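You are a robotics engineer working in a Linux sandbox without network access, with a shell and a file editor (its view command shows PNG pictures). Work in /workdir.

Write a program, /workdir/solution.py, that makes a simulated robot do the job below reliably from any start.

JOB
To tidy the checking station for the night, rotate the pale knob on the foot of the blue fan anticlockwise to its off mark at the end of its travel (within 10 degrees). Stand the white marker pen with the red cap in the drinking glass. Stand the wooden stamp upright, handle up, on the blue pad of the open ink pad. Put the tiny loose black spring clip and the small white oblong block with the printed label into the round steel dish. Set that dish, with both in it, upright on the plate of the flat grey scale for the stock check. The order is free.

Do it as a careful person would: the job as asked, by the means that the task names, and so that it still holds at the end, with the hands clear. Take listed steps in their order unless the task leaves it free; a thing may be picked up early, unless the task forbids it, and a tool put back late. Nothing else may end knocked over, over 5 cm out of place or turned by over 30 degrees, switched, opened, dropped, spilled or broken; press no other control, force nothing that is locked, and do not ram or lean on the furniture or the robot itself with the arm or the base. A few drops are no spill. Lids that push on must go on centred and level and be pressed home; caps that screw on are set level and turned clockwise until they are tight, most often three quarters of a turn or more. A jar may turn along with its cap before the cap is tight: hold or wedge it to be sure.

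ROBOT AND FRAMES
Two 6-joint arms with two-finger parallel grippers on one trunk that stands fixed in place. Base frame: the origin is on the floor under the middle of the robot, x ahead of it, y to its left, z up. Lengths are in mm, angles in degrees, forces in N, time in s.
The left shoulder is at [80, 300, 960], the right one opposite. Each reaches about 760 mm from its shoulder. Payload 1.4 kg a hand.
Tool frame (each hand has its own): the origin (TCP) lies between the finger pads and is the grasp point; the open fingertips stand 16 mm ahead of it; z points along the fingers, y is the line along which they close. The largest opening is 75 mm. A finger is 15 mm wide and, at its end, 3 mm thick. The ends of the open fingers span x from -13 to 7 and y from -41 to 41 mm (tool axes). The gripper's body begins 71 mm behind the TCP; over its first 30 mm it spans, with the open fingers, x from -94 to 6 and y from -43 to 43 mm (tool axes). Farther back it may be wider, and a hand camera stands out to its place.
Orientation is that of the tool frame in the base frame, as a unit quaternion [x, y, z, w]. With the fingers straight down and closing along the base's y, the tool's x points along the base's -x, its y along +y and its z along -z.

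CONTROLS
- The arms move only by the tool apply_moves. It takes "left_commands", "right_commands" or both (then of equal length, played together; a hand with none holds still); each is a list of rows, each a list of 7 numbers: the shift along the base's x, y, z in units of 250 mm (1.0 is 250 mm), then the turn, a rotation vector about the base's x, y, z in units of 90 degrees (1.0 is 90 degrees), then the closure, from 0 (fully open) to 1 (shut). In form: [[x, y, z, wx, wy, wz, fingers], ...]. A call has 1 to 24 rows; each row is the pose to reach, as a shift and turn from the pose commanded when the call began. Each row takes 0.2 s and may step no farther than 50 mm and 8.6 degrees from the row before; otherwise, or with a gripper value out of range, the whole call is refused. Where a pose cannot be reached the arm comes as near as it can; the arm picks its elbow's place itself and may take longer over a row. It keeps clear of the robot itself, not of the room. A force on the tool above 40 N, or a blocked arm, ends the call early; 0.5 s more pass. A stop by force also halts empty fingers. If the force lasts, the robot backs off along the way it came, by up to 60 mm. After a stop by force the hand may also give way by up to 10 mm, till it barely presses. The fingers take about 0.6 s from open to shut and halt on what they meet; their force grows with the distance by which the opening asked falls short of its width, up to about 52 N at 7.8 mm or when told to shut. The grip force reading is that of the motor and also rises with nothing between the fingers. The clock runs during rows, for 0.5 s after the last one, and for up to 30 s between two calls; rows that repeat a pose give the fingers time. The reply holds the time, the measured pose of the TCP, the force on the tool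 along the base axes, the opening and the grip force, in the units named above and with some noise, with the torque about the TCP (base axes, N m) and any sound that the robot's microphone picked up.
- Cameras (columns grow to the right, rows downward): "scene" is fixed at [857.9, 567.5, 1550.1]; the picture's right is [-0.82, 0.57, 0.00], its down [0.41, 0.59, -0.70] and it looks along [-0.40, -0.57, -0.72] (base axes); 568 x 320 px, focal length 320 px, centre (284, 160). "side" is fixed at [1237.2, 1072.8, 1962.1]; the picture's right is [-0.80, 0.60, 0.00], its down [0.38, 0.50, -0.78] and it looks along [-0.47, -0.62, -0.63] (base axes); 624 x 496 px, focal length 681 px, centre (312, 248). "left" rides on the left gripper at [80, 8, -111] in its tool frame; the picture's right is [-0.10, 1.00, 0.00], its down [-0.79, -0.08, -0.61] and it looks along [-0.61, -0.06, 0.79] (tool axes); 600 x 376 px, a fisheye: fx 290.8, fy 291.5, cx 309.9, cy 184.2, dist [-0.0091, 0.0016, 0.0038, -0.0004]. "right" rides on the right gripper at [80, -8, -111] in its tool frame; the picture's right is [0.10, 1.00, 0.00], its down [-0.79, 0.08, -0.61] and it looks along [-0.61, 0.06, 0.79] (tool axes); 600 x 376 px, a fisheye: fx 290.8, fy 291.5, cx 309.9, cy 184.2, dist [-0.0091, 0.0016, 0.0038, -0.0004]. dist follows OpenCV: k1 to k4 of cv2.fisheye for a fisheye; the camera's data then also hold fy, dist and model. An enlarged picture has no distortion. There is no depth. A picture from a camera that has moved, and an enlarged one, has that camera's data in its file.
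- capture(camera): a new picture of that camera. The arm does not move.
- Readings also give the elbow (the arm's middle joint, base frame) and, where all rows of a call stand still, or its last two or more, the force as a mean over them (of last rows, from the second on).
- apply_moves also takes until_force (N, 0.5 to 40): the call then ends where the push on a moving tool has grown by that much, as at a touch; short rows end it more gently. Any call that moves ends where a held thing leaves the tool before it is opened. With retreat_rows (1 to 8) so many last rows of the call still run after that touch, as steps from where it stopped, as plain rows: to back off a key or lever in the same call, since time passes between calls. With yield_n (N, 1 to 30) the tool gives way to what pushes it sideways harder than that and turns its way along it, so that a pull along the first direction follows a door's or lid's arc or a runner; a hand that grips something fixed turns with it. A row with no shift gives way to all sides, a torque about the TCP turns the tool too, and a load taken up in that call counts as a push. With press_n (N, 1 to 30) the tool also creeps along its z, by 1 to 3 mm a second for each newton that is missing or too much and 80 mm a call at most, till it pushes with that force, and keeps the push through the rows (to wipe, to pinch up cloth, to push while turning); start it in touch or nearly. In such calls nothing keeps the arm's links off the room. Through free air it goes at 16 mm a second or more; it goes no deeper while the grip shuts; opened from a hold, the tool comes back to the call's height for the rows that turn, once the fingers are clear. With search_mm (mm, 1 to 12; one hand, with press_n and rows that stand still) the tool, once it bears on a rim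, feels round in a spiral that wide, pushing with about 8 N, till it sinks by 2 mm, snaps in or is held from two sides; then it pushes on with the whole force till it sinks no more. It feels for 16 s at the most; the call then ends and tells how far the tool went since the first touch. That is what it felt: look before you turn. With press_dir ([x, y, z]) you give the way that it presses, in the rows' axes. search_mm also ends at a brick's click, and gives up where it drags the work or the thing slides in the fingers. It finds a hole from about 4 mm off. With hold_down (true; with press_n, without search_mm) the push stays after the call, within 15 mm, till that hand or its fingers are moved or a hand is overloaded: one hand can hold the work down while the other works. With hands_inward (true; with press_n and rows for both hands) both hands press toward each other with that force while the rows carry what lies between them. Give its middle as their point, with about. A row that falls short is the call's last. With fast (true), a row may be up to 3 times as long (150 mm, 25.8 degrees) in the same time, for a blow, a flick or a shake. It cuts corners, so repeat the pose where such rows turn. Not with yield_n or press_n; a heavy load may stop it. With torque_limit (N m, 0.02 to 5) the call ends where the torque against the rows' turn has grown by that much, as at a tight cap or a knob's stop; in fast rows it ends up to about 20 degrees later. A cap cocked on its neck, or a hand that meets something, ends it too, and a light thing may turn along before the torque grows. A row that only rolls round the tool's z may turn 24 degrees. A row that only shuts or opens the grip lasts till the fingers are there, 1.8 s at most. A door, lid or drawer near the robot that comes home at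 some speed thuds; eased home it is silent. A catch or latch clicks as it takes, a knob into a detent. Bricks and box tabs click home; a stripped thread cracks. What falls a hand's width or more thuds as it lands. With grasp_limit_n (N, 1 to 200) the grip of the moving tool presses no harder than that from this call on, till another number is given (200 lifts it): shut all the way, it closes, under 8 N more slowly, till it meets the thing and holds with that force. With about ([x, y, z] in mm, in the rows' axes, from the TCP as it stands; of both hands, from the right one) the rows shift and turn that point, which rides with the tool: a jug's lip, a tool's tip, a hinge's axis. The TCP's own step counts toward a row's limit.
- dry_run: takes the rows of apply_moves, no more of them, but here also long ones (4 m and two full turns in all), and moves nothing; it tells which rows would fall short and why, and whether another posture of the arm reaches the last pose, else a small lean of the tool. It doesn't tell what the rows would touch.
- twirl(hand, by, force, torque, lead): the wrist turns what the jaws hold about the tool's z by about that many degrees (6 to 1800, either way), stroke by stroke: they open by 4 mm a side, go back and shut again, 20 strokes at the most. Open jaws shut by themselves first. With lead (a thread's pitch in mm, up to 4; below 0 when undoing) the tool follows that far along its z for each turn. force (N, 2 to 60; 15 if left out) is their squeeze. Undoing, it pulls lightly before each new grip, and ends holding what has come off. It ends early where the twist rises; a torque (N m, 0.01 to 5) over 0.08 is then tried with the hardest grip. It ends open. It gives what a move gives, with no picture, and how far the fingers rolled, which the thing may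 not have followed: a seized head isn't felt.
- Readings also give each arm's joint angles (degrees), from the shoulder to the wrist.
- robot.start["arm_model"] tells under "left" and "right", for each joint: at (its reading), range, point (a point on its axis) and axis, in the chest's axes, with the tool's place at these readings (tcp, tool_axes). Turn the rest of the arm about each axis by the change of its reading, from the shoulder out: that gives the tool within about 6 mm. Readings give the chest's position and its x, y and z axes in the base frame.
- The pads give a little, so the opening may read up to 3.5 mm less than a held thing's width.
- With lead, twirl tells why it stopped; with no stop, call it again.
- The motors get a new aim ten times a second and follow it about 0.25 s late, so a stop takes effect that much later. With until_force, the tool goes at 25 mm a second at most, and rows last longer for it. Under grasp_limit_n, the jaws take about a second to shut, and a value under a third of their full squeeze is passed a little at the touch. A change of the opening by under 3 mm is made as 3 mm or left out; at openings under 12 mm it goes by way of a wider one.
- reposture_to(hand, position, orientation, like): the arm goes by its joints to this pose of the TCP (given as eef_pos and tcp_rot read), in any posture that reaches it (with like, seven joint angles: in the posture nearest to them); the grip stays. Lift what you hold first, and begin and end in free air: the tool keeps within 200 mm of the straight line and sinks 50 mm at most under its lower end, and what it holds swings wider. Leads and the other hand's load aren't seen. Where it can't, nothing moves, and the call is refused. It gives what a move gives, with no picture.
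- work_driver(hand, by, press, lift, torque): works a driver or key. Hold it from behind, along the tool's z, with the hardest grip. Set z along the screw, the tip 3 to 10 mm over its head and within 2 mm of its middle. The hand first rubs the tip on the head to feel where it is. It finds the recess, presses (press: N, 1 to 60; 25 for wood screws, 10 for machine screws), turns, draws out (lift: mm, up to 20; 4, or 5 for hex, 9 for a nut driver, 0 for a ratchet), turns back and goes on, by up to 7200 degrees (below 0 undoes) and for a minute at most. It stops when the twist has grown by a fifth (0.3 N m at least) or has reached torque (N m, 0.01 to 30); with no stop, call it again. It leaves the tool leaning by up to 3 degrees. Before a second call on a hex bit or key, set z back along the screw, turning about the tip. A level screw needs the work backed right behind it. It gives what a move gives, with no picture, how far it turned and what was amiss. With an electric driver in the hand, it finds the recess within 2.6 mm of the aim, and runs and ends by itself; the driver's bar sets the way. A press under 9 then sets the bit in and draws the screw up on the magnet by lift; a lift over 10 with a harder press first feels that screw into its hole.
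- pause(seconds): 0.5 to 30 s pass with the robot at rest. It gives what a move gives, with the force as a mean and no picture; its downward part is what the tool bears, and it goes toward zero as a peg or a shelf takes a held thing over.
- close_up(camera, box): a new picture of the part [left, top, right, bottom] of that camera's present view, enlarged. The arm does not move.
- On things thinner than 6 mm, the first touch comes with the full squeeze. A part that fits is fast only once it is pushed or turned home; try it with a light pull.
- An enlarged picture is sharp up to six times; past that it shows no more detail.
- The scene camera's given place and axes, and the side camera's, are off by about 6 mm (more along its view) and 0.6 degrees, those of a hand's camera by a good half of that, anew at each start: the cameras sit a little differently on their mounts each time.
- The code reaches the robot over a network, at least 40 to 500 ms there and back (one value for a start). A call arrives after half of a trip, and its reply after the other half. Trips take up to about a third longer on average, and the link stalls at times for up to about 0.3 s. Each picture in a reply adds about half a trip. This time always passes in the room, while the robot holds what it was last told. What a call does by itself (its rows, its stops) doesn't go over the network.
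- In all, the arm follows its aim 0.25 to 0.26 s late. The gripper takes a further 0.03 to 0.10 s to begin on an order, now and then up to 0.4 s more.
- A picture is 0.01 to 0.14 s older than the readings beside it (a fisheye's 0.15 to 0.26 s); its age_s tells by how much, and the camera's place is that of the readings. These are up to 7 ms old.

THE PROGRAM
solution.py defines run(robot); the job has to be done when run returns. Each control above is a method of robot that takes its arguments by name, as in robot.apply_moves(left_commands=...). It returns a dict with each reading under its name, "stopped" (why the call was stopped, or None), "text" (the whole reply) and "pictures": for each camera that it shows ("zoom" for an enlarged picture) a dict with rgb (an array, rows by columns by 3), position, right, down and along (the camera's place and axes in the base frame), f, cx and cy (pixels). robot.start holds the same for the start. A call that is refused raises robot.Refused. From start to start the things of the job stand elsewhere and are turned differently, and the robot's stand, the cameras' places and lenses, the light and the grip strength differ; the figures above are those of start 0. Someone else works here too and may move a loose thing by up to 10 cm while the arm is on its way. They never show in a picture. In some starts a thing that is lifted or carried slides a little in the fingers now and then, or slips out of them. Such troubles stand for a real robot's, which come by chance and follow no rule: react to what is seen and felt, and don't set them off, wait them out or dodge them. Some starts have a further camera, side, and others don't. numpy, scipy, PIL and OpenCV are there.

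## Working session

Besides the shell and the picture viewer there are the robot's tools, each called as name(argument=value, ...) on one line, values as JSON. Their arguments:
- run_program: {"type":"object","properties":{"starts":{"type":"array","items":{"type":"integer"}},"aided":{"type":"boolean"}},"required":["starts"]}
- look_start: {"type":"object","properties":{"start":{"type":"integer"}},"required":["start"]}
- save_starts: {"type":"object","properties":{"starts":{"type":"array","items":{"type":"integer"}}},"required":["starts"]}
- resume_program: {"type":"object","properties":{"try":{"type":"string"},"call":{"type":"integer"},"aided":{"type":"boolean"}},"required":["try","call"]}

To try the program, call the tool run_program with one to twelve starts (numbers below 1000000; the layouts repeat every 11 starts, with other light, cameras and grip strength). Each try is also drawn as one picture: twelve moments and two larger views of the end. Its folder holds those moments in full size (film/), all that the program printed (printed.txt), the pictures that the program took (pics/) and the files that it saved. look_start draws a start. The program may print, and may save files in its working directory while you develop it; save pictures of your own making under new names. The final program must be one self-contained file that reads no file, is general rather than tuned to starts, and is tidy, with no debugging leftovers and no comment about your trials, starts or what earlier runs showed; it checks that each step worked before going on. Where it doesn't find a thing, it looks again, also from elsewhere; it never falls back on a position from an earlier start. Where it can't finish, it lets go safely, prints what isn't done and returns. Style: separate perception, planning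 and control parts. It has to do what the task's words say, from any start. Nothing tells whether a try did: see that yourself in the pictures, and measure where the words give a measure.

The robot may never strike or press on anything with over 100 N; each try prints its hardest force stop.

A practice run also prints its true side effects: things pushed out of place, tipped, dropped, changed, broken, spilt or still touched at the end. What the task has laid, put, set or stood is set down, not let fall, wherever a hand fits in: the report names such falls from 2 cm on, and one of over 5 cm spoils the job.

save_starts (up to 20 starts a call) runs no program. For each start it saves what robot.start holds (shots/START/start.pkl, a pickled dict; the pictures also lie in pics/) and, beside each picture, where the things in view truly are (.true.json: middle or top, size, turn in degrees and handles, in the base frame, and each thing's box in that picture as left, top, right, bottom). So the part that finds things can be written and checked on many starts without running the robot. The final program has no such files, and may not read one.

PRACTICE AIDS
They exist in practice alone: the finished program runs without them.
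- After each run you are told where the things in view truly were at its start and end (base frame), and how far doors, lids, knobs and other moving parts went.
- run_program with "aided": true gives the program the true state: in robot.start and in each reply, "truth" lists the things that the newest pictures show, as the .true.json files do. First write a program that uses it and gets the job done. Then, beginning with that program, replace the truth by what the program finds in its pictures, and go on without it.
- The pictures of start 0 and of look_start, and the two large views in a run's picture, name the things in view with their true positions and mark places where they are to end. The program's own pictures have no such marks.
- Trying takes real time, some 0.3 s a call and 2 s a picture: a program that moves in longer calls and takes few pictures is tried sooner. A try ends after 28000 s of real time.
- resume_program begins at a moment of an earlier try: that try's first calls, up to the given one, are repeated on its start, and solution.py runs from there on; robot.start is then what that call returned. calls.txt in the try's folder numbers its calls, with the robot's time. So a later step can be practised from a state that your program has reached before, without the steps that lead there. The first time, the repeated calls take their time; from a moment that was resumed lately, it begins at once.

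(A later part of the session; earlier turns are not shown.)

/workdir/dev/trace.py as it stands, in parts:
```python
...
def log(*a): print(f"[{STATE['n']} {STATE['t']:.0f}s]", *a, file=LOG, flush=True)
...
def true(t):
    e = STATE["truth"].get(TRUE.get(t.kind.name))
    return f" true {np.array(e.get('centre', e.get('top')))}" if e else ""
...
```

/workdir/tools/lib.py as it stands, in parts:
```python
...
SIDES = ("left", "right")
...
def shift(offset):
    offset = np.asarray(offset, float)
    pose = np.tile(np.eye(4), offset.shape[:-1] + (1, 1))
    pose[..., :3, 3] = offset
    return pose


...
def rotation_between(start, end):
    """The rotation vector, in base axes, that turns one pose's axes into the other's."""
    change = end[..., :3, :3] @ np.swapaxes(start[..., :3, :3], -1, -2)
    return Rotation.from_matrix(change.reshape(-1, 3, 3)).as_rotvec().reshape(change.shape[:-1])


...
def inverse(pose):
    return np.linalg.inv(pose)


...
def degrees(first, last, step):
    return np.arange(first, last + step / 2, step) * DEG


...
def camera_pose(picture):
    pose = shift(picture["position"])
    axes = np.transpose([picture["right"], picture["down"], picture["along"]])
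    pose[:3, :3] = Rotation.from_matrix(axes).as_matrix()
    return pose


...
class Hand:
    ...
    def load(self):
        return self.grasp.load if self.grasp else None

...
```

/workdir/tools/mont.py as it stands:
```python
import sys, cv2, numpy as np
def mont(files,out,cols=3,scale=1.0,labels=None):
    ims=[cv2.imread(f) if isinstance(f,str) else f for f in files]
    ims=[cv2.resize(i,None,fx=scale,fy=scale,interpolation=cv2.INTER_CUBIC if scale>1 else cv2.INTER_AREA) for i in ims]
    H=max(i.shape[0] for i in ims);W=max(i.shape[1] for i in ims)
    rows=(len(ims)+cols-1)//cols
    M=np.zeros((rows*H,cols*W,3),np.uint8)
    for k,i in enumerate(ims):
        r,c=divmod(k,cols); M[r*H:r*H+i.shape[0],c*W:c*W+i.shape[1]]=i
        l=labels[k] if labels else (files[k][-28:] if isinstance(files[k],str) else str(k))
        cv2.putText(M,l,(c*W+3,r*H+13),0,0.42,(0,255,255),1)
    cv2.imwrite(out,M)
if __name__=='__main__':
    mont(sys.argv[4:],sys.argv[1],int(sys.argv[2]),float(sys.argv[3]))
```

```bash
cd /workdir && for s in 100 105 106 110; do echo "== $s"; grep -E "angle left|push_knob|click|read_knob" runs/016_start$s/log.txt | cut -c1-100 | sed -e 's/felt.*//' -e 's/angle //' -e 's/^\[[0-9]* [0-9]*s\] //' | head -42 | paste - - ; done
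```

```text
== 100
read_knob knob [ 729.2 -133.4  808.6] yaw -131 tilt 0 q0.97 e2.9 v2 true [ 743. -127.  807	push_knob knob [ 728.9 -132.2  808.8] yaw -131 tilt 0 q0.96 e1.2 v1 moved [-0.3  1.2  0.1]
  REPLY apply_moves None ['heard: click']	left 108 off [-2.1 -0.7 -2.6] F 0.0 
left 113 off [-1.3 -0.4 -3.5] F 1.2 	left 130 off [-1.  -0.2  0.6] F 2.4 
left 139 off [-1.3  0.1  1. ] F 3.6 	left 159 off [-1.9  1.   2.2] F 4.9 
left -178 off [-1.3  1.7  8.1] F 6.1 	left 99 off [-1.9 -0.9 -3.7] F 0.0 
left 104 off [-1.  -0.5 -3.6] F 0.0 	left 107 off [-0.7 -0.4 -3.6] F 1.2 
left 111 off [-0.4 -0.4 -3.5] F 2.4 	left 123 off [-0.4 -0.3 -3.4] F 3.6 
left 143 off [-1.5  0.1 -2. ] F 4.9 	left 170 off [-2.3  2.   0.5] F 6.1 
left -151 off [-0.2  0.3 12.7] F 7.3 	left 92 off [-0.3 -0.1 -3.8] F 0.0 
left 99 off [ 0.  -0.1 -4.2] F 0.0 	left 103 off [ 0.1 -0.2 -4.1] F 1.2 
left 100 off [ 0.8  0.1 -3.7] F 2.4 	left 54 off [ 0.7  2.  -2.7] F 3.6 
left 29 off [ 0.1 -2.5 -3.5] F 2.2 	  REPLY apply_moves None ['heard: click']
left 11 off [ 1.2 -3.1 -3.9] F 1.3 	left 4 off [ 1.4 -2.4 -4. ] F 0.8 
left 5 off [ 2.  -3.6 -4.1] F 0.5 	left 3 off [ 2.  -3.4 -3.7] F 1.7 
left 1 off [ 2.3 -3.4 -3.8] F 2.9 	left -1 off [ 2.4 -3.3 -3.6] F 4.1 
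read_knob knob [ 728.5 -133.1  808.6] yaw 125 tilt 0 q0.98 e3.0 v2 true [ 743. -127.  807	read_knob knob [ 729.3 -135.2  808.6] yaw -56 tilt 0 q0.98 e2.9 v2 true [ 743. -127.  807
== 105
read_knob knob [ 679.8 -288.8  808.6] yaw -132 tilt 0 q0.98 e2.9 v2 true [ 693. -277.  807	push_knob knob [ 679.6 -287.7  808.8] yaw -132 tilt 0 q0.96 e1.2 v1 moved [-0.2  1.1  0.2]
left 84 off [-4.6 -3.8 -7.3] F 0.0 	left 85 off [-4.6 -3.6 -7.3] F 0.0 
  REPLY apply_moves None ['heard: click']	left 142 off [-2.9  0.7 -2.1] F 0.0 
left 164 off [-2.9  2.3 -0.1] F 1.2 	left -172 off [-3.7  7.5  0.6] F 2.4 
left 72 off [2.8 3.5 7.4] F 0.0 	left 86 off [-2.8 -2.2 -3.1] F 0.0 
left 81 off [-2.6 -2.5 -3.2] F 0.0 	left 74 off [-2.3 -2.8 -2.7] F 1.2 
left 64 off [-1.4 -2.5 -2.9] F 0.7 	left 51 off [-0.8 -2.5 -2.8] F 0.4 
left 42 off [-0.4 -2.8 -3.3] F 0.3 	left 35 off [-0.  -2.9 -3.2] F 0.2 
left 31 off [ 0.2 -3.1 -3.2] F 0.1 	left 22 off [ 0.6 -2.7 -3.2] F 1.3 
  REPLY apply_moves None ['heard: click']	left 10 off [ 0.9 -2.  -2.6] F 0.8 
left 6 off [ 1.3 -2.4 -2.6] F 0.5 	left 0 off [ 1.6 -2.3 -2.7] F 1.7 
left 1 off [ 1.8 -2.7 -2.6] F 2.9 	left -1 off [ 1.8 -2.5 -2.4] F 4.1 
read_knob knob [ 679.2 -288.5  808.6] yaw 124 tilt 0 q0.99 e2.9 v2 true [ 693. -277.  807	read_knob knob [ 681.7 -290.4  808.6] yaw 124 tilt 0 q0.98 e2.9 v2 true [ 693. -277.  807
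== 106
read_knob knob [689.5 -73.2 808.6] yaw -133 tilt 0 q0.96 e2.9 v2 true [693. -77. 807.] set	push_knob knob [689.2 -72.4 809.1] yaw -133 tilt 0 q0.97 e1.2 v1 moved [-0.2  0.8  0.4] 0.
left 104 off [ -7.   -2.9 -13.1] F 0.0 	left 108 off [2.  0.6 6.4] F 0.0 
left 109 off [1.1 0.4 6.1] F 0.0 	left 104 off [-5.9 -2.3 -6.6] F 0.0 
left 108 off [-6.  -1.8 -5.4] F 0.0 	read_knob knob [689.4 -73.2 808.6] yaw -124 tilt 0 q0.97 e2.9 v2 true [693. -77. 807.] se
push_knob knob [689.1 -72.2 809.1] yaw -124 tilt 0 q0.97 e1.2 v1 moved [-0.2  1.   0.4] 0	  REPLY apply_moves None ['heard: click']
left 111 off [-3.  -0.9 -2.8] F 0.0 	left 115 off [-2.5 -0.6 -3.4] F 1.2 
left 134 off [-2.3  0.1 -0.6] F 2.4 	left 149 off [-3.   1.  -0.5] F 3.6 
left 169 off [-3.4  2.9 -0.2] F 4.9 	left -170 off [-4.1  8.3  1.9] F 6.1 
left 51 off [0.8 3.3 5.9] F 0.0 	left 93 off [-3.  -1.8 -4.3] F 0.0 
left 93 off [-2.8 -1.8 -4.4] F 0.0 	left 92 off [-2.7 -1.7 -4.4] F 1.2 
left 91 off [-2.5 -1.7 -4.3] F 2.4 	left 89 off [-2.2 -1.6 -4.3] F 3.6 
left 85 off [-1.9 -1.5 -4. ] F 4.9 	left 37 off [-0.1 -3.6 -2.2] F 6.1 
left 22 off [ 1.7 -7.  -3.3] F 3.6 	left 66 off [0.4 0.7 1.3] F 0.0 
left 50 off [ 0.2  0.6 -0.7] F 0.0 	left 34 off [-0.   1.2 -0.8] F 0.0 
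left 31 off [ 0.1 -0.4 -3. ] F 0.0 	left 26 off [ 0.5 -2.2 -4.1] F 1.2 
left 22 off [ 0.5 -2.1 -3.3] F 2.4 	  REPLY apply_moves None ['heard: click']
left 8 off [ 0.5 -1.   0. ] F 3.6 	left 7 off [ 0.6 -0.9 -4.1] F 2.2 
left 6 off [ 0.5 -0.7 -3.5] F 3.4 	read_knob knob [688.9 -72.8 808.6] yaw 128 tilt 0 q0.97 e2.9 v2 true [693. -76. 807.] set
read_knob knob [690.2 -73.8 808.6] yaw 125 tilt 0 q0.99 e3.0 v2 true [693. -76. 807.] set	
== 110
  TROUBLE in read_knob the fan's knob cannot be made out	  TROUBLE in read_knob the fan's knob cannot be made out
  TROUBLE in read_knob the fan's knob cannot be made out	  TROUBLE in read_knob the fan's knob cannot be made out
read_knob knob [751.8 -92.6 808.6] yaw -135 tilt 0 q0.79 e3.0 v2 true [743. -77. 807.] se	push_knob knob [751.5 -90.9 804. ] yaw -135 tilt 0 q0.90 e1.4 v1 moved [-0.3  1.8 -4.6] 0
left 103 off [-2.3 -0.8 -1. ] F 0.0 	left 102 off [-2.3 -0.8 -1. ] F 0.0 
left 101 off [-2.  -0.7 -1. ] F 1.2 	left 100 off [-1.8 -0.7 -0.6] F 2.4 
left 99 off [-1.8 -0.7 -0.7] F 3.6 	left 98 off [-1.5 -0.6 -0.6] F 4.9 
left 96 off [-1.4 -0.6 -0.3] F 6.1 	left 94 off [-1.1 -0.6 -0.1] F 7.3 
left 92 off [-0.9 -0.5 -0.6] F 8.5 	left 91 off [-0.8 -0.4 -0.2] F 9.7 
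read_knob knob [749.8 -92.  808.6] yaw -132 tilt 0 q0.96 e3.0 v2 true [743. -77. 807.] se	push_knob knob [749.6 -90.7 807.9] yaw -132 tilt 0 q0.95 e1.3 v1 moved [-0.2  1.3 -0.8] 0
left 98 off [-1.1 -0.5 -0.2] F 0.0 	left 85 off [0.1 0.1 1.2] F 0.0 
left 75 off [-1.4 -1.5 -3.7] F 0.0 	left 66 off [-0.9 -1.3 -2.5] F 0.0 
left 65 off [-0.9 -1.5 -3.9] F 0.0 	left 63 off [-0.6 -1.1 -3.6] F 1.2 
  REPLY apply_moves None ['heard: click']	left 37 off [0.  1.6 2.6] F 2.4 
left 39 off [ 0.1  0.5 -2.1] F 1.5 	left 38 off [ 0.1  0.5 -2.1] F 2.7 
left 35 off [ 0.1  0.6 -1.8] F 3.9 	left 26 off [-0.1  1.2 -1.5] F 5.1 
left 22 off [-0.4  2.4 -1.9] F 3.1 	left -62 off [-8.   0.4  0.2] F 4.3 
left 18 off [-0.4  1.2  1.1] F 0.0 	left -2 off [-0.5  0.9 -1. ] F 0.0 
left -2 off [ 2.  -2.7 -2.1] F 0.0 	  REPLY apply_moves None ['heard: click']
left -17 off [ 1.7 -1.3 -1.7] F 1.2 	read_knob knob [750.3 -92.1 808.6] yaw 124 tilt 0 q0.97 e3.0 v2 true [743. -76. 807.] set
read_knob knob [750.5 -91.3 808.6] yaw -57 tilt 0 q0.97 e3.0 v2 true [743. -76. 807.] set	
```

```bash
cd /workdir && sed -n 140,380p src/b_cameras.py
```

```text
        grain = np.sum((points - self.place) ** 2, -1) / max(self.place[2] - height, 1.0) / self.focal[0]
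        coarse = np.dstack([self.project(points), grain]).astype(np.float32)
        fine = cv2.resize(coarse, None, fx=stride, fy=stride)[stride:stride + rows, stride:stride + columns]
        return fine[..., :2], fine[..., 2]

    def hide_balls(self, centres, radii):
        distances = np.linalg.norm(centres - self.place, axis=-1)
        ahead = (centres - self.place) @ self.station.pose[:3, 2] > 0.3 * distances
        sizes = 1.15 * self.focal[0] * (radii + 4) / distances
        for pixel, size in zip(self.project(centres[ahead]), sizes[ahead]):
            cv2.circle(self.clear, tuple(int(p) for p in pixel), int(size) + 1, 0, -1)

    def hide_hulls(self, hulls, margin):
        """Marks convex bodies as standing in the way, with a margin in mm."""
        for hull in hulls:
            if np.min((hull - self.place) @ self.station.pose[:3, 2]) > 5:
                grown = hull[:, None] + apply(self.station.pose, circle(margin, 0, 8)) - self.place
                fill_hull(self.clear, self.project(grown.reshape(-1, 3)), 0)


class ArmErrors:
    """How an arm and its camera truly stand, against what the motors read.

    Each joint is off by a constant, gives under its load and has some play. The camera sits a little off its mount,
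    and so does the arm's base.
    """

    USUAL = np.r_[np.radians([[0] * 6, [0, 0.03, 0.12, 0.15, 0.1, 0.12], [-0.12, 0, 0, 0, -0.06, 0]]).ravel(),
                  np.zeros(9), np.radians([0, -0.9, 0])]
    SPREAD = np.r_[np.radians([[1.2, 0.6, 0.7, 2.5, 2.2, 3], [0.01, 0.03, 0.08, 0.15, 0.12, 0.1],
                               [0.03, 0.01, 0.01, 0.02, 0.04, 0.04]]).ravel(),
                   2.5, 2.5, 3, np.radians([0.35] * 3), 2, 2, 2, np.radians([0.3, 0.4, 0.1])]

    def __init__(self, nominal, lens):
        self.nominal, self.chain, self.lens = nominal, copy.copy(nominal), lens
        self.values = np.zeros(len(self.USUAL))
        self.change(self.USUAL)
        self.sightings = []

    def change(self, step):
        self.values += step
        foot = self.chain.points[0]
        self.chain.base = shift(foot + self.values[24:27]) @ twist(self.values[27:]) @ shift(-foot)

    def causes(self, joints, drift):
        return np.stack(np.broadcast_arrays(1.0, self.nominal.weight(joints), drift), -2)

    def deviation(self, joints, drift):
        """True minus read joint angles; drift is the way that each joint last moved."""
        return np.sum(self.values[:18].reshape(3, 6) * self.causes(joints, drift), -2)

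    def mount(self):
        return self.lens @ shift(self.values[18:21]) @ twist(self.values[21:24])

    def camera(self, station):
        """The camera's pose at a station, and how it changes with the values."""
        joints = station.joints + self.deviation(station.joints, station.drift)
        tool = self.chain.forward(joints) @ inverse(self.nominal.forward(station.joints)) @ station.read @ inverse(self.lens)
        pose = tool @ self.mount()
        by_joint = self.chain.jacobian(joints, pose[:3, 3])
        by_base = np.eye(6)
        by_base[:3, 3:] = np.cross(np.eye(3), pose[:3, 3] - self.chain.points[0]).T
        slopes = [by_joint * cause for cause in self.causes(station.joints, station.drift)]
        return pose, np.hstack(slopes + [np.kron(np.eye(2), pose[:3, :3]), by_base])

    def fingertip_misses(self):
        """How far (mm) each fingertip lies beside the ray that it was seen along, and the slopes of that."""
        for ray, tip in self.sightings:
            local = apply(inverse(self.mount()), tip[None])[0]
            across = np.eye(3) - np.outer(ray, ray)
            slopes = np.zeros((3, len(self.values)))
            slopes[:, 18:24] = np.c_[-across, across @ np.cross(np.eye(3), local)]
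            yield across @ local, slopes


FINGERTIP = np.array([5.5, 1.5, 15.5])


def find_fingertips(views, lens, opening):
    """The rays to both fingertips, from pictures of the same dark fingers over different backgrounds."""
    view, sightings = views[0], []
    brightest = blur(np.max([other.rgb.mean(-1) for other in views], 0).astype(np.float32), 1.0)
    to_base = view.station.pose @ inverse(lens)
    for side in (-1, 1):
        tip = (FINGERTIP + opening / 2 * Y) * (1, side, 1)
        around = np.array([(0, 0, 0), (-10, side * 2, -22), (9, 0, 9), (5, -12, 5), (5, 12, 5)])
        end, root, *outside = view.project(apply(to_base, tip + around))
        scale = view.focal[0] / np.linalg.norm(tip - lens[:3, 3])
        dark, *lights = sample(blur(brightest, 2.0), np.array([[root, *outside]]))[0]
        light = min(lights)
        labels = cv2.connectedComponents((brightest < (dark + light) / 2).astype(np.uint8))[1]
        column, row = np.clip(root.astype(int), 0, view.size - 1)
        pixels = np.argwhere((labels == labels[row, column]) & (labels > 0))[:, ::-1]
        pixels = pixels[np.linalg.norm(pixels - end, axis=-1) < 14 * scale]
        if light > 1.3 * dark and len(pixels):
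            pixel = pixels[pixels[:, 1] <= pixels[:, 1].min() + 0.6 * scale].mean(0)
            if np.linalg.norm(pixel - end) < 10 * scale:
                sightings.append((view.rays(pixel), tip))
    return sightings


class Calibration:
    """Finds the true poses of cameras and arms by laying all pictures of the bench's grain over each other."""

    GRID = Grid(np.array([220.0, -620.0]), np.array([940.0, 680.0]), 1.5)
    PATCH = 13
    FIXED_SPREAD = np.r_[20, 20, 10, np.radians([0.8, 0.8, 1.2])]
    HAND_SPREAD = np.r_[0.5, 0.5, 0.5, np.radians([0.08] * 3)]

    def __init__(self, errors):
        self.errors = errors
        self.stations = []
        self.grains = {}
        self.ties = {}

    def grain(self, view):
        """The wood's grain seen from above, where it is seen well, and the camera pose that this assumes."""
        wood = cv2.morphologyEx(bench_wood(view.rgb).astype(np.uint8), cv2.MORPH_CLOSE, square(3))
        pixels, coarseness = view.plan_pixels(self.GRID, BENCH)
        seen = (sample(cv2.erode(wood, square(5)) * view.clear, pixels) > 0.99) & (coarseness < 3.2)
        shade = np.log(view.rgb[..., :2].mean(-1, dtype=np.float32) + 10)
        if seen.any():
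            shade = blur(shade, float(np.clip(0.6 / np.median(coarseness[seen]), 0.3, 3)))
        weight = seen.astype(np.float32)
        shade = sample(shade, pixels) * weight
        fine, broad = (blur(shade, sigma) / (blur(weight, sigma) + 1e-6) for sigma in (0.8, 4))
        band = (fine - broad) * weight
        band = band / (np.sqrt(blur(band * band, 5)) + 0.004)
        return np.clip(band * 30, -127, 127).astype(np.int8), seen, view.station.pose.copy()

    def match(self, first, second, search):
        """Pairs of rays, one from each view, to the same spots of the bench."""
        (image, seen, pose), (other, other_seen, other_pose) = self.grains[first], self.grains[second]
        half, reach = self.PATCH, int(search / self.GRID.cell) + 1
        cover = cv2.blur((seen & other_seen).astype(np.float32), (2 * half + 1,) * 2)
        image, other = image.astype(np.float32), np.pad(other, reach).astype(np.float32)
        stride = 11 if (cover > 0.75).sum() < 25000 else 18
        found = []
        for i, j in np.argwhere(cover[half:-half:stride, half:-half:stride] > 0.75) * stride:
            window = other[i:i + 2 * (half + reach) + 1, j:j + 2 * (half + reach) + 1]
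            fit = cv2.matchTemplate(window, image[i:i + 2 * half + 1, j:j + 2 * half + 1], cv2.TM_CCOEFF_NORMED)
            u, v = np.unravel_index(fit.argmax(), fit.shape)
            if fit[u, v] > 0.45 and 0 < min(u, v) and max(u, v) < 2 * reach:
                du, dv = ((a - c) / (2 * (a - 2 * b + c) - 1e-9) for a, b, c in (fit[u - 1:u + 2, v], fit[u, v - 1:v + 2]))
                found.append([(i + half, j + half), (i + half + u + du - reach, j + half + v + dv - reach)])
        if len(found) < 7:
            return None
        here, there = (np.ascontiguousarray(self.GRID.places(cells)) for cells in np.swapaxes(found, 0, 1))
        warp, good = cv2.estimateAffine2D(here, there, ransacReprojThreshold=1.3 + search / 25)
        if warp is None or good.sum() < 7 or np.abs(warp[:, :2] - np.eye(2)).max() > 0.03 + search / 200:
            return None
        return [unit((np.insert(places[good[:, 0] > 0], 2, BENCH, 1) - at[:3, 3]) @ at[:3, :3])
                for places, at in ((here, pose), (there, other_pose))]

    def tie(self, view, search, most=6):
        """Ties a view to those others that share the most of the bench with it."""
        seen = self.grains[view][1][::4, ::4]
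        shared = {other: np.sum(seen & grain[1][::4, ::4]) for other, grain in self.grains.items()
                  if other.station is not view.station}
        for other in sorted(shared, key=shared.get, reverse=True)[:most]:
            rays = self.match(view, other, search) if shared[other] > 120 else None
            self.ties.pop((other, view), None)
            self.ties.pop((view, other), None)
            if rays:
                self.ties[view, other] = rays

    def add(self, views, searches):
        """Takes in new views, with one round of matching for each search radius."""
        for view in views:
            if view.station not in self.stations:
                self.stations.append(view.station)
        for search in searches:
            for view in views:
                self.grains[view] = self.grain(view)
            for view in views:
                self.tie(view, search)
            self.adjust(search)

    @staticmethod
    def bench_spots(station, rays):
        """Where rays meet the bench, and how those spots move with the camera."""
        rays = rays @ station.pose[:3, :3].T
        reach = rays * (BENCH - station.pose[2, 3]) / rays[:, 2:]
        by_shift = np.concatenate([np.tile(np.eye(2), (len(rays), 1, 1)), -rays[:, :2, None] / rays[:, 2:, None]], 2)
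        return (station.pose[:3, 3] + reach)[:, :2], np.concatenate([by_shift, np.cross(reach[:, None], by_shift)], 2)

    def equations(self, tolerance):
        """Weighted residuals, each with its slopes and the unknowns (stations, then arms) that they belong to."""
        count = len(ArmErrors.USUAL)
        at = {station: 6 * i + np.arange(6) for i, station in enumerate(self.stations)}
        at.update({side: 6 * len(self.stations) + count * i + np.arange(count) for i, side in enumerate(SIDES)})
        for views, rays in self.ties.items():
            (here, slope), (there, other_slope) = (self.bench_spots(v.station, r) for v, r in zip(views, rays))
            weight = 1 / np.sqrt(1 + np.sum((here - there) ** 2, -1, keepdims=True) / tolerance ** 2) / 0.9
            slopes = np.concatenate([slope, -other_slope], 2) * weight[..., None]
            yield ((here - there) * weight).ravel(), slopes.reshape(-1, 12), np.r_[at[views[0].station], at[views[1].station]]
        latest = {station.side: station for station in self.stations}
        for station in self.stations:
            if station.side:
                expected, slopes = self.errors[station.side].camera(station)
                spread = self.HAND_SPREAD * (0.3 if station is latest[station.side] else 1)
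                slopes, unknowns = np.c_[np.eye(6), -slopes], np.r_[at[station], at[station.side]]
            else:
                expected, spread, slopes, unknowns = station.read, self.FIXED_SPREAD, np.eye(6), at[station]
            miss = np.r_[station.pose[:3, 3] - expected[:3, 3], rotation_between(expected, station.pose)]
            spread = spread * np.sqrt(1 + np.sum((miss / spread) ** 2) / (5 + 10 * tolerance) ** 2)
            yield miss / spread, slopes / spread[:, None], unknowns
        for side, errors in self.errors.items():
            yield (errors.values - errors.USUAL) / errors.SPREAD, np.diag(1 / errors.SPREAD), at[side]
            for miss, slopes in errors.fingertip_misses():
                yield miss / 0.25, slopes / 0.25, at[side]

    def adjust(self, search):
        """Robust least squares over all stations and both arms' errors."""
        size = 6 * len(self.stations) + 2 * len(ArmErrors.USUAL)
        for tolerance in np.geomspace(search / 2, 0.5, 4 + int(search / 5)):
            normal, gradient = np.zeros((size, size)), np.zeros(size)
            for residuals, slopes, unknowns in self.equations(tolerance):
                normal[np.ix_(unknowns, unknowns)] += slopes.T @ slopes
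                gradient[unknowns] += slopes.T @ residuals
            step = -np.linalg.solve(normal, gradient)
            for station, change in zip(self.stations, step.reshape(-1, 6)):
                station.pose = shift(station.pose[:3, 3] + change[:3]) @ twist(change[3:]) @ shift(-station.pose[:3, 3]) @ station.pose
            for side, change in zip(SIDES, step[6 * len(self.stations):].reshape(2, -1)):
                self.errors[side].change(change)

    def support(self, station):
        """How many spots of the bench agree with a station's pose."""
        count = 0
        for views, rays in self.ties.items():
            if station in (views[0].station, views[1].station):
                here, there = (self.bench_spots(v.station, r)[0] for v, r in zip(views, rays))
                count += np.sum(np.linalg.norm(here - there, axis=-1) < 1.0)
        return count
```

```bash
cd /workdir && python - <<'EOF'
import json,glob
f=sorted(glob.glob('shots/0/*/*.true.json')+glob.glob('shots/0/*.true.json'))
for t in json.load(open(f[0])) if f else []:
    pass
for p in f:
    d=json.load(open(p)); d=d if isinstance(d,list) else d.get('things',d)
    for t in d:
        if 'dial' in t['name']: print(p,t)
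EOF
ls runs/016_start109 | grep -E "knob|standby" | head -12; grep -E "angle left" runs/012_start10[0-4]/log.txt | sed -e 's/felt.*//' -e 's/runs.012_start//' -e 's/log.txt:\[[0-9]* [0-9]*s\] angle//' | paste - - - | head -50
```

```text
shots/0/pics/000_left.true.json {'name': 'desk fan speed dial', 'centre': [743.0, -77.0, 807.0], 'handles': [[743.0, -77.0, 806.0]], 'moves': 'turns', 'axis': [0.0, 0.0, -1.0], 'pivot': [743.0, -77.0, 796.0], 'now': 80.0, 'shut_open': [0.0, 120.0], 'box': [118, 290, 140, 312]}
shots/0/pics/000_right.true.json {'name': 'desk fan speed dial', 'centre': [743.0, -77.0, 807.0], 'handles': [[743.0, -77.0, 806.0]], 'moves': 'turns', 'axis': [0.0, 0.0, -1.0], 'pivot': [743.0, -77.0, 796.0], 'now': 80.0, 'shut_open': [0.0, 120.0]}
shots/0/pics/000_scene.true.json {'name': 'desk fan speed dial', 'centre': [743.0, -77.0, 807.0], 'handles': [[743.0, -77.0, 806.0]], 'moves': 'turns', 'axis': [0.0, 0.0, -1.0], 'pivot': [743.0, -77.0, 796.0], 'now': 80.0, 'shut_open': [0.0, 120.0], 'box': [183, 184, 195, 197]}
shots/0/pics/000_side.true.json {'name': 'desk fan speed dial', 'centre': [743.0, -77.0, 807.0], 'handles': [[743.0, -77.0, 806.0]], 'moves': 'turns', 'axis': [0.0, 0.0, -1.0], 'pivot': [743.0, -77.0, 796.0], 'now': 80.0, 'shut_open': [0.0, 120.0], 'box': [183, 295, 197, 312]}
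fit_067_knob_knob.pkl
fit_067_knob_knob_0.jpg
fit_067_knob_knob_1.jpg
fit_077_standby_knob.pkl
fit_077_standby_knob_0.jpg
fit_106_knob_knob.pkl
fit_106_knob_knob_0.jpg
fit_106_knob_knob_1.jpg
fit_116_standby_knob.pkl
fit_116_standby_knob_0.jpg
fit_143_knob_knob.pkl
fit_143_knob_knob_0.jpg
100/ left 90 off [-3.7 -2.6 -4.1] F 0.0 	100/ left 75 off [-2.8 -3.1 -3.5] F 0.0 	100/ left 64 off [-0.7 -1.2 -3.1] F 0.0 
100/ left 53 off [-0.3 -1.  -2. ] F 0.0 	100/ left 47 off [-0.3 -1.3 -2.5] F 0.0 	100/ left 43 off [-0.3 -2.  -2.6] F 0.0 
100/ left 30 off [ 0.2 -2.7 -1.8] F 1.5 	100/ left 23 off [ 0.5 -2.2 -2.5] F 0.9 	100/ left 7 off [ 0.6 -1.1 -0.4] F 0.5 
100/ left 5 off [ 0.9 -1.4 -3. ] F 0.3 	100/ left 1 off [ 0.6 -0.7 -2.8] F 1.8 	100/ left -2 off [ 0.1  0.  -2.8] F 3.4 
101/ left 77 off [-2.  -1.9 -2.8] F 0.0 	101/ left 71 off [-1.5 -1.8 -2.5] F 0.0 	101/ left 49 off [0.3 1.5 1. ] F 1.5 
101/ left 41 off [ 0.  -0.1 -2.2] F 0.9 	101/ left 34 off [ 0.  -0.2 -2.4] F 0.5 	101/ left 28 off [ 0.1 -0.7 -2.5] F 0.3 
101/ left 10 off [ 0.5 -0.9 -1. ] F 1.8 	101/ left 4 off [ 0.8 -1.2 -2.5] F 1.1 	101/ left 1 off [ 0.2 -0.2 -2.4] F 2.6 
102/ left 83 off [-1.4 -0.8  4.1] F 0.0 	102/ left 80 off [-1.3 -0.9  4. ] F 0.0 	102/ left 72 off [-0.6 -0.2  4.9] F 1.5 
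102/ left 68 off [-0.4 -0.   4.3] F 0.9 	102/ left 35 off [-0.   2.6  6.6] F 2.4 	102/ left 81 off [ 0.1  0.  -0. ] F 0.0 
102/ left 66 off [0.2 0.2 0.2] F 0.0 	102/ left 55 off [0.2 0.4 0.2] F 0.0 	102/ left 46 off [-0.  -0.  -2.2] F 0.0 
102/ left 42 off [-0.  -0.7 -3.6] F 0.0 	102/ left 38 off [-0.  -1.5 -3.4] F 1.5 	102/ left 25 off [ 0.4 -1.9 -3.4] F 3.0 
102/ left 10 off [ 0.7 -1.5 -0.8] F 1.8 	102/ left 4 off [ 0.7 -1.2 -2.6] F 1.1 	102/ left 2 off [ 0.7 -0.9 -3.6] F 2.6 
103/ left 89 off [-2.9 -2.1 -5.1] F 0.0 	103/ left 85 off [-1.6 -1.4 -2.3] F 0.0 	103/ left 74 off [-1.2 -1.5 -3.2] F 0.0 
103/ left 72 off [-1.2 -1.6 -3.3] F 0.0 	103/ left 68 off [-0.8 -1.2 -3.1] F 1.5 	103/ left 52 off [-0.3 -1.  -1.5] F 3.0 
103/ left 31 off [-0.   0.6  0.5] F 1.8 	103/ left 26 off [ 0.2 -0.8 -2.9] F 1.1 	103/ left 14 off [ 0.7 -1.4 -2.4] F 2.6 
103/ left 1 off [ 0.3 -0.4  0.1] F 1.6 	103/ left -1 off [ 0.6 -0.7 -3.3] F 0.9 	103/ left -4 off [ 0.5 -0.4 -3.2] F 2.5 
103/ left -8 off [-0.2  0.4 -3. ] F 4.0 	104/ left 91 off [-4.  -2.9 -7.8] F 0.0 	104/ left 84 off [-1.6 -1.3 -0.4] F 0.0 
104/ left 75 off [-1.7 -2.  -3.1] F 0.0 	104/ left 75 off [-1.5 -1.9 -3.2] F 0.0 	104/ left 74 off [-1.5 -1.9 -3.1] F 1.5 
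104/ left 74 off [-1.4 -1.8 -3.3] F 3.0 	104/ left 64 off [-1.9 -3.8 -5.7] F 4.6 	104/ left 88 off [-1.6 -1.3 -2.3] F 0.0 
104/ left 82 off [-1.4 -1.4 -2.7] F 0.0 	104/ left 75 off [-1.5 -1.9 -3.2] F 1.5 	104/ left 73 off [-1.5 -2.  -3.2] F 0.9 
104/ left 73 off [-1.3 -1.8 -3.4] F 2.4 	104/ left 70 off [-1.2 -1.8 -3.5] F 3.9 	104/ left 69 off [-1.1 -1.7 -3.4] F 5.5 
104/ left 63 off [-1. -2. -3.] F 7.0 	104/ left 61 off [-0.8 -1.8 -3.1] F 4.2 	104/ left 50 off [-0.3 -1.6 -3. ] F 5.7 
104/ left 42 off [-0.1 -1.4 -3.1] F 3.4 	104/ left 36 off [ 0.1 -0.9 -2.3] F 2.1 	104/ left 30 off [ 0.3 -1.8 -2.5] F 3.6 
104/ left 27 off [ 0.4 -1.7 -2.5] F 2.1 	104/ left 20 off [ 0.7 -1.9 -3.2] F 3.7 	104/ left 4 off [-0.2  0.4 -0. ] F 2.2 
104/ left 1 off [ 0.1  0.  -3.2] F 1.3 	104/ left -8 off [-1.2  1.4 -3.4] F 2.8 	104/ left -7 off [ 0.5 -0.3 -3.6] F 1.7 
104/ left -17 off [ 0.8 -0.6 -1.1] F 3.2 		
```

```bash
cd /workdir && python tools/mont.py /tmp/m.png 4 1.0 runs/016_start109/fit_077_standby_knob_0.jpg runs/016_start109/fit_153_standby_knob_0.jpg runs/016_start109/fit_067_knob_knob_0.jpg runs/016_start109/fit_067_knob_knob_1.jpg runs/016_start110/fit_495_standby_knob_0.jpg runs/016_start110/fit_484_knob_knob_0.jpg runs/016_start110/fit_484_knob_knob_1.jpg runs/016_start110/fit_536_standby_knob_0.jpg; head -3 runs/016_start110/log.txt | cut -c1-330; grep -m12 calib runs/016_start110/log.txt; grep -m6 calib runs/016_start109/log.txt
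```

```text
[52 61s] calib [ 9.   0.  -8.4] support 473 model [-0.2 -0.3  0.3]
[52 61s] survey fan [ 787. -139.] 0.78; scale [495.  -4.] 0.90; dish [ 443. -230.] 0.78; ink pad [477. 177.] 0.72; counter [735.  34.] 0.70; glass [595. 285.] 0.57; block [ 607. -187.] 0.94; pen [427. 336.] 0.93; stamp [585. 401.] 0.75; clip [663.  42.] 0.75 missing [] cpu 17.9
[52 61s] plan_transfer clip 3.2 of 3.4 l [657.  44. 777.] p45 j5 -9 j6 -8 r11 
[52 61s] calib [ 9.   0.  -8.4] support 473 model [-0.2 -0.3  0.3]
[61 100s] calib [-0.8 -1.8  0.5] support 0 model [ 0. -0.  0.]
[70 110s] calib [0. 0. 0.] support 0 model [-0. -0. -0.]
[79 120s] calib [ 0.   0.  -0.2] support 67 model [0. 0. 0.]
[88 130s] calib [-0.   0.1 -0.1] support 76 model [ 0. -0.  0.]
[97 141s] calib [ 0.   0.  -0.3] support 124 model [0. 0. 0.]
[106 151s] calib [-0.1  0.1 -0.2] support 146 model [ 0. -0.  0.]
[115 162s] calib [ 0.   0.1 -0.3] support 167 model [-0. -0. -0.]
[124 172s] calib [-0.   0.2 -0.3] support 189 model [-0. -0.  0.]
[135 190s] calib [-0.4 -1.3 -0.6] support 86 model [ 0. -0.  0.]
[143 197s] calib [-0.1  0.   0.2] support 207 model [0. 0. 0.]
[146 203s] calib [-0.4 -0.5 -0.7] support 253 model [0. 0. 0.]
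[49 83s] calib [-1.1  8.2 -5.8] support 581 model [-0.4 -0.5  0.3]
[57 135s] calib [ 2.7  1.3 -0.9] support 219 model [-0.1 -0.   0. ]
[66 151s] calib [ 0.4 -1.4  0.2] support 258 model [-0.1  0.   0. ]
[76 171s] calib [-0.1  0.2  0.5] support 139 model [-0. -0. -0.]
[96 209s] calib [-0.  -0.3 -0.6] support 257 model [-0.1  0.   0.1]
[105 225s] calib [-0.1 -0.   0.5] support 287 model [-0.1  0.   0. ]
```

View /tmp/m.png

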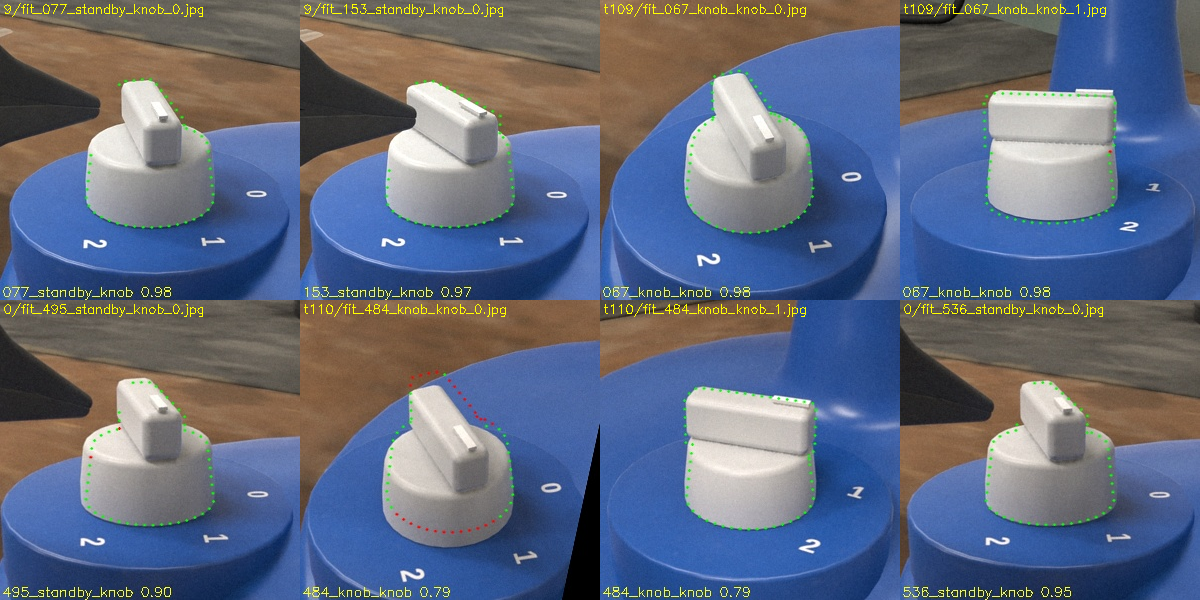

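```bash
cd /workdir && ls runs/016_start110/pics | head -60 | tr '\n' ' '; ls runs/016_start110/pics | wc -l; f=$(ls runs/016_start110/pics/*.json | sed -n 8p); echo $f; cat $f | head -c 900; echo; sed -n 1,8p runs/016_start110/calls.txt | cut -c1-200; sed -n 52,64p runs/016_start110/calls.txt | cut -c1-150; du -sh runs; df -h /workdir | tail -1
```

```text
000_left.json 000_left.png 000_right.json 000_right.png 000_scene.json 000_scene.png 000_side.json 000_side.png 005_left.json 005_left.png 008_left.json 008_left.png 010_left.json 010_left.png 012_left.json 012_left.png 016_left.json 016_left.png 018_left.json 018_left.png 020_left.json 020_left.png 024_left.json 024_left.png 026_left.json 026_left.png 029_left.json 029_left.png 031_left.json 031_left.png 036_right.json 036_right.png 039_right.json 039_right.png 041_right.json 041_right.png 044_right.json 044_right.png 046_right.json 046_right.png 048_right.json 048_right.png 052_right.json 052_right.png 054_zoom.json 054_zoom.png 055_zoom.json 055_zoom.png 056_zoom.json 056_zoom.png 057_zoom.json 057_zoom.png 058_zoom.json 058_zoom.png 059_zoom.json 059_zoom.png 060_zoom.json 060_zoom.png 061_zoom.json 061_zoom.png 568
runs/016_start110/pics/012_left.json
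{"position": [405.9, 446.3, 1079.2], "right": [0.8032, 0.5663, 0.1853], "down": [0.2995, -0.6526, 0.696], "along": [0.515, -0.5036, -0.6937], "f": 290.8, "cx": 309.9, "cy": 184.2, "fy": 291.5, "dist": [-0.0091, 0.0016, 0.0038, -0.0004], "model": "fisheye", "age_s": 0.224}
1 2.8 s apply_moves
2 5.6 s apply_moves
3 8.5 s apply_moves
4 8.6 s capture
5 11.5 s apply_moves
6 11.5 s capture
7 12.6 s pause
8 12.7 s capture
52 61.6 s close_up
53 89.9 s apply_moves
54 94.5 s apply_moves
55 96.4 s apply_moves
56 96.5 s capture
57 97.5 s pause
58 97.6 s capture
59 98.7 s pause
60 98.7 s capture
61 99.8 s pause
62 100.2 s close_up
63 105.8 s apply_moves
64 106.5 s apply_moves
3.7G	runs
/dev/vda        252G  5.3G   76G   7% /
```

```bash
cd /workdir && python - <<'EOF'
import json,glob
for f in sorted(glob.glob('runs/016_start110/pics/*.json'))[28:52]:
    d=json.load(open(f)); print(f[-14:],d['position'],d['along'],d['f'])
EOF
for s in 100 101 105 106 107 108 109 110; do echo $s $(grep -c capture runs/016_start$s/calls.txt) $(grep -c pause runs/016_start$s/calls.txt) $(grep -c " calib" runs/016_start$s/log.txt) "low support:" $(grep -E "support [0-9]{1,2} " runs/016_start$s/log.txt | sed -e 's/.*support //' -e 's/ model.*//' | sort -n | head -12 | tr '\n' ' '); done
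```

```text
/060_zoom.json [839.5, 587.3, 1543.9] [-0.3768, -0.5914, -0.7129] 784.7
/061_zoom.json [839.5, 587.3, 1543.9] [-0.3768, -0.5914, -0.7129] 1104.1
067_right.json [566.0, -146.8, 958.7] [0.6201, 0.5756, -0.533] 290.8
069_right.json [566.0, -146.8, 958.9] [0.6205, 0.5757, -0.5324] 290.8
071_right.json [566.0, -146.8, 958.9] [0.6206, 0.5757, -0.5323] 290.8
/073_zoom.json [566.0, -146.8, 958.9] [0.6206, 0.5757, -0.5323] 1452.3
077_right.json [575.5, 76.1, 900.1] [0.5917, -0.7998, -0.101] 290.8
079_right.json [575.5, 76.2, 900.2] [0.5917, -0.7998, -0.1009] 290.8
081_right.json [575.6, 76.0, 900.3] [0.5915, -0.8, -0.1009] 290.8
/083_zoom.json [575.6, 76.1, 900.5] [0.5915, -0.8, -0.1008] 1258.7
087_right.json [566.8, -146.3, 957.7] [0.6163, 0.5752, -0.538] 290.8
089_right.json [566.8, -146.4, 957.6] [0.6163, 0.5751, -0.5381] 290.8
091_right.json [566.8, -146.4, 957.6] [0.6163, 0.5751, -0.5381] 290.8
/093_zoom.json [566.8, -146.4, 957.6] [0.6163, 0.5751, -0.5381] 1452.3
097_right.json [576.6, 76.0, 901.7] [0.5905, -0.8006, -0.1018] 290.8
099_right.json [576.5, 76.0, 901.7] [0.5905, -0.8006, -0.1018] 290.8
101_right.json [576.5, 76.0, 901.8] [0.5905, -0.8006, -0.1018] 290.8
/103_zoom.json [576.5, 76.0, 901.8] [0.5905, -0.8006, -0.1018] 1257.6
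107_right.json [567.4, -146.7, 958.7] [0.6184, 0.5785, -0.5319] 290.8
109_right.json [567.5, -146.7, 958.7] [0.6184, 0.5785, -0.532] 290.8
111_right.json [567.5, -146.7, 958.6] [0.6183, 0.5785, -0.532] 290.8
/113_zoom.json [567.5, -146.7, 958.6] [0.6183, 0.5785, -0.5321] 1438.2
117_right.json [576.1, 75.5, 901.6] [0.5924, -0.7989, -0.1037] 290.8
119_right.json [576.1, 75.6, 901.6] [0.5924, -0.7989, -0.1037] 290.8
100 139 106 58 low support: 0 0 72 97
101 145 103 67 low support: 0 0 0 0 0 0
105 136 105 55 low support: 0 0 0 0 15 53 95
106 127 83 61 low support: 0 0 30 46 61 79
107 152 131 55 low support: 0 0 0 0 0 44 64 64 66 67 67 74
108 137 95 62 low support: 0 0 22 47 49 64 65 70 71 71 74 76
109 154 145 48 low support: 0 85
110 185 151 75 low support: 0 0 0 0 0 0 7 16 28 46 61 62
```

```bash
cd /workdir && cat > /tmp/l1.py <<'EOF'
import sys; sys.path.insert(0,'/workdir/tools')
from replay import *
for n in (100,104):
    start,calls=pickle.load(open(f'runs/007_start{n}/log.pkl','rb'))
    def rp(r,s):
        p=shift(r[s+'_eef_pos']); p[:3,:3]=Rotation.from_quat(r[s+'_tcp_rot']).as_matrix(); return p
    last={s:rp(start,s) for s in SIDES}; L0={s:inverse(last[s])@camera_pose(start['pictures'][s]) for s in SIDES}
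    print(n,{s:L0[s][:3,3] for s in SIDES}); prev=None
    for name,k,rep in calls:
        if 'left_eef_pos' in rep or 'right_eef_pos' in rep:
            for s in SIDES:
                if s+'_eef_pos' in rep: last[s]=rp(rep,s)
        if name=='capture' and k['camera'] in SIDES:
            s=k['camera']; L=inverse(last[s])@camera_pose(rep['pictures'][s]); print(s[0],prev,(L-L0[s])[:3,3],np.degrees(rotation_between(L0[s],L)),[x for x in rep if x not in('text','pictures','truth')][:4])
        prev=name
EOF
python /tmp/l1.py | head -50
```

```text
100 {'left': array([  80.69,    6.94, -110.83]), 'right': array([  80.76,   -7.81, -110.57])}
l apply_moves [0.29 0.12 0.26] [-0.03 -0.09  0.05] ['stopped', 'taken']
l apply_moves [-0.83 -0.19 -0.11] [-0.1   0.01 -0.02] ['stopped', 'taken']
l apply_moves [-0.06  0.05 -0.08] [ 0.01 -0.01  0.03] ['stopped', 'taken']
l apply_moves [ 0.74  1.06 -0.04] [ 0.06  0.03 -0.02] ['stopped', 'taken']
l apply_moves [-0.64  0.27  0.15] [-0.03 -0.15  0.1 ] ['stopped', 'taken']
r apply_moves [0.46 0.   0.22] [ 0.   -0.12 -0.01] ['stopped', 'taken']
r apply_moves [ 0.07  0.41 -0.03] [-0.03  0.06  0.01] ['stopped', 'taken']
r apply_moves [ 0.38  0.69 -0.24] [ 0.07 -0.05  0.02] ['stopped', 'taken']
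r apply_moves [ 0.08 -0.76 -0.07] [-0.25 -0.15  0.04] ['stopped', 'taken']
r apply_moves [ 0.15  0.45 -0.18] [-0.03  0.1  -0.03] ['stopped', 'taken']
104 {'left': array([  79.98,    7.1 , -110.73]), 'right': array([  80.82,   -8.25, -110.51])}
l apply_moves [-0.07  0.51 -0.65] [ 0.16 -0.02  0.03] ['stopped', 'taken']
l apply_moves [-0.42  0.76 -0.32] [-0.01  0.08  0.04] ['stopped', 'taken']
l apply_moves [-0.2   0.7   0.18] [0.15 0.15 0.03] ['stopped', 'taken']
l apply_moves [0.69 0.04 0.28] [0.12 0.05 0.06] ['stopped', 'taken']
l apply_moves [-0.16  0.94  0.18] [0.02 0.08 0.02] ['stopped', 'taken']
r apply_moves [-0.24  0.01 -0.17] [0.01 0.03 0.03] ['stopped', 'taken']
r apply_moves [-0.07  0.59 -0.27] [0.15 0.13 0.02] ['stopped', 'taken']
r apply_moves [ 0.27 -0.05 -0.13] [0.09 0.01 0.1 ] ['stopped', 'taken']
r apply_moves [-0.73  0.02 -0.27] [0.02 0.1  0.09] ['stopped', 'taken']
r apply_moves [ 0.3   0.27 -0.32] [ 0.02  0.1  -0.04] ['stopped', 'taken']
```

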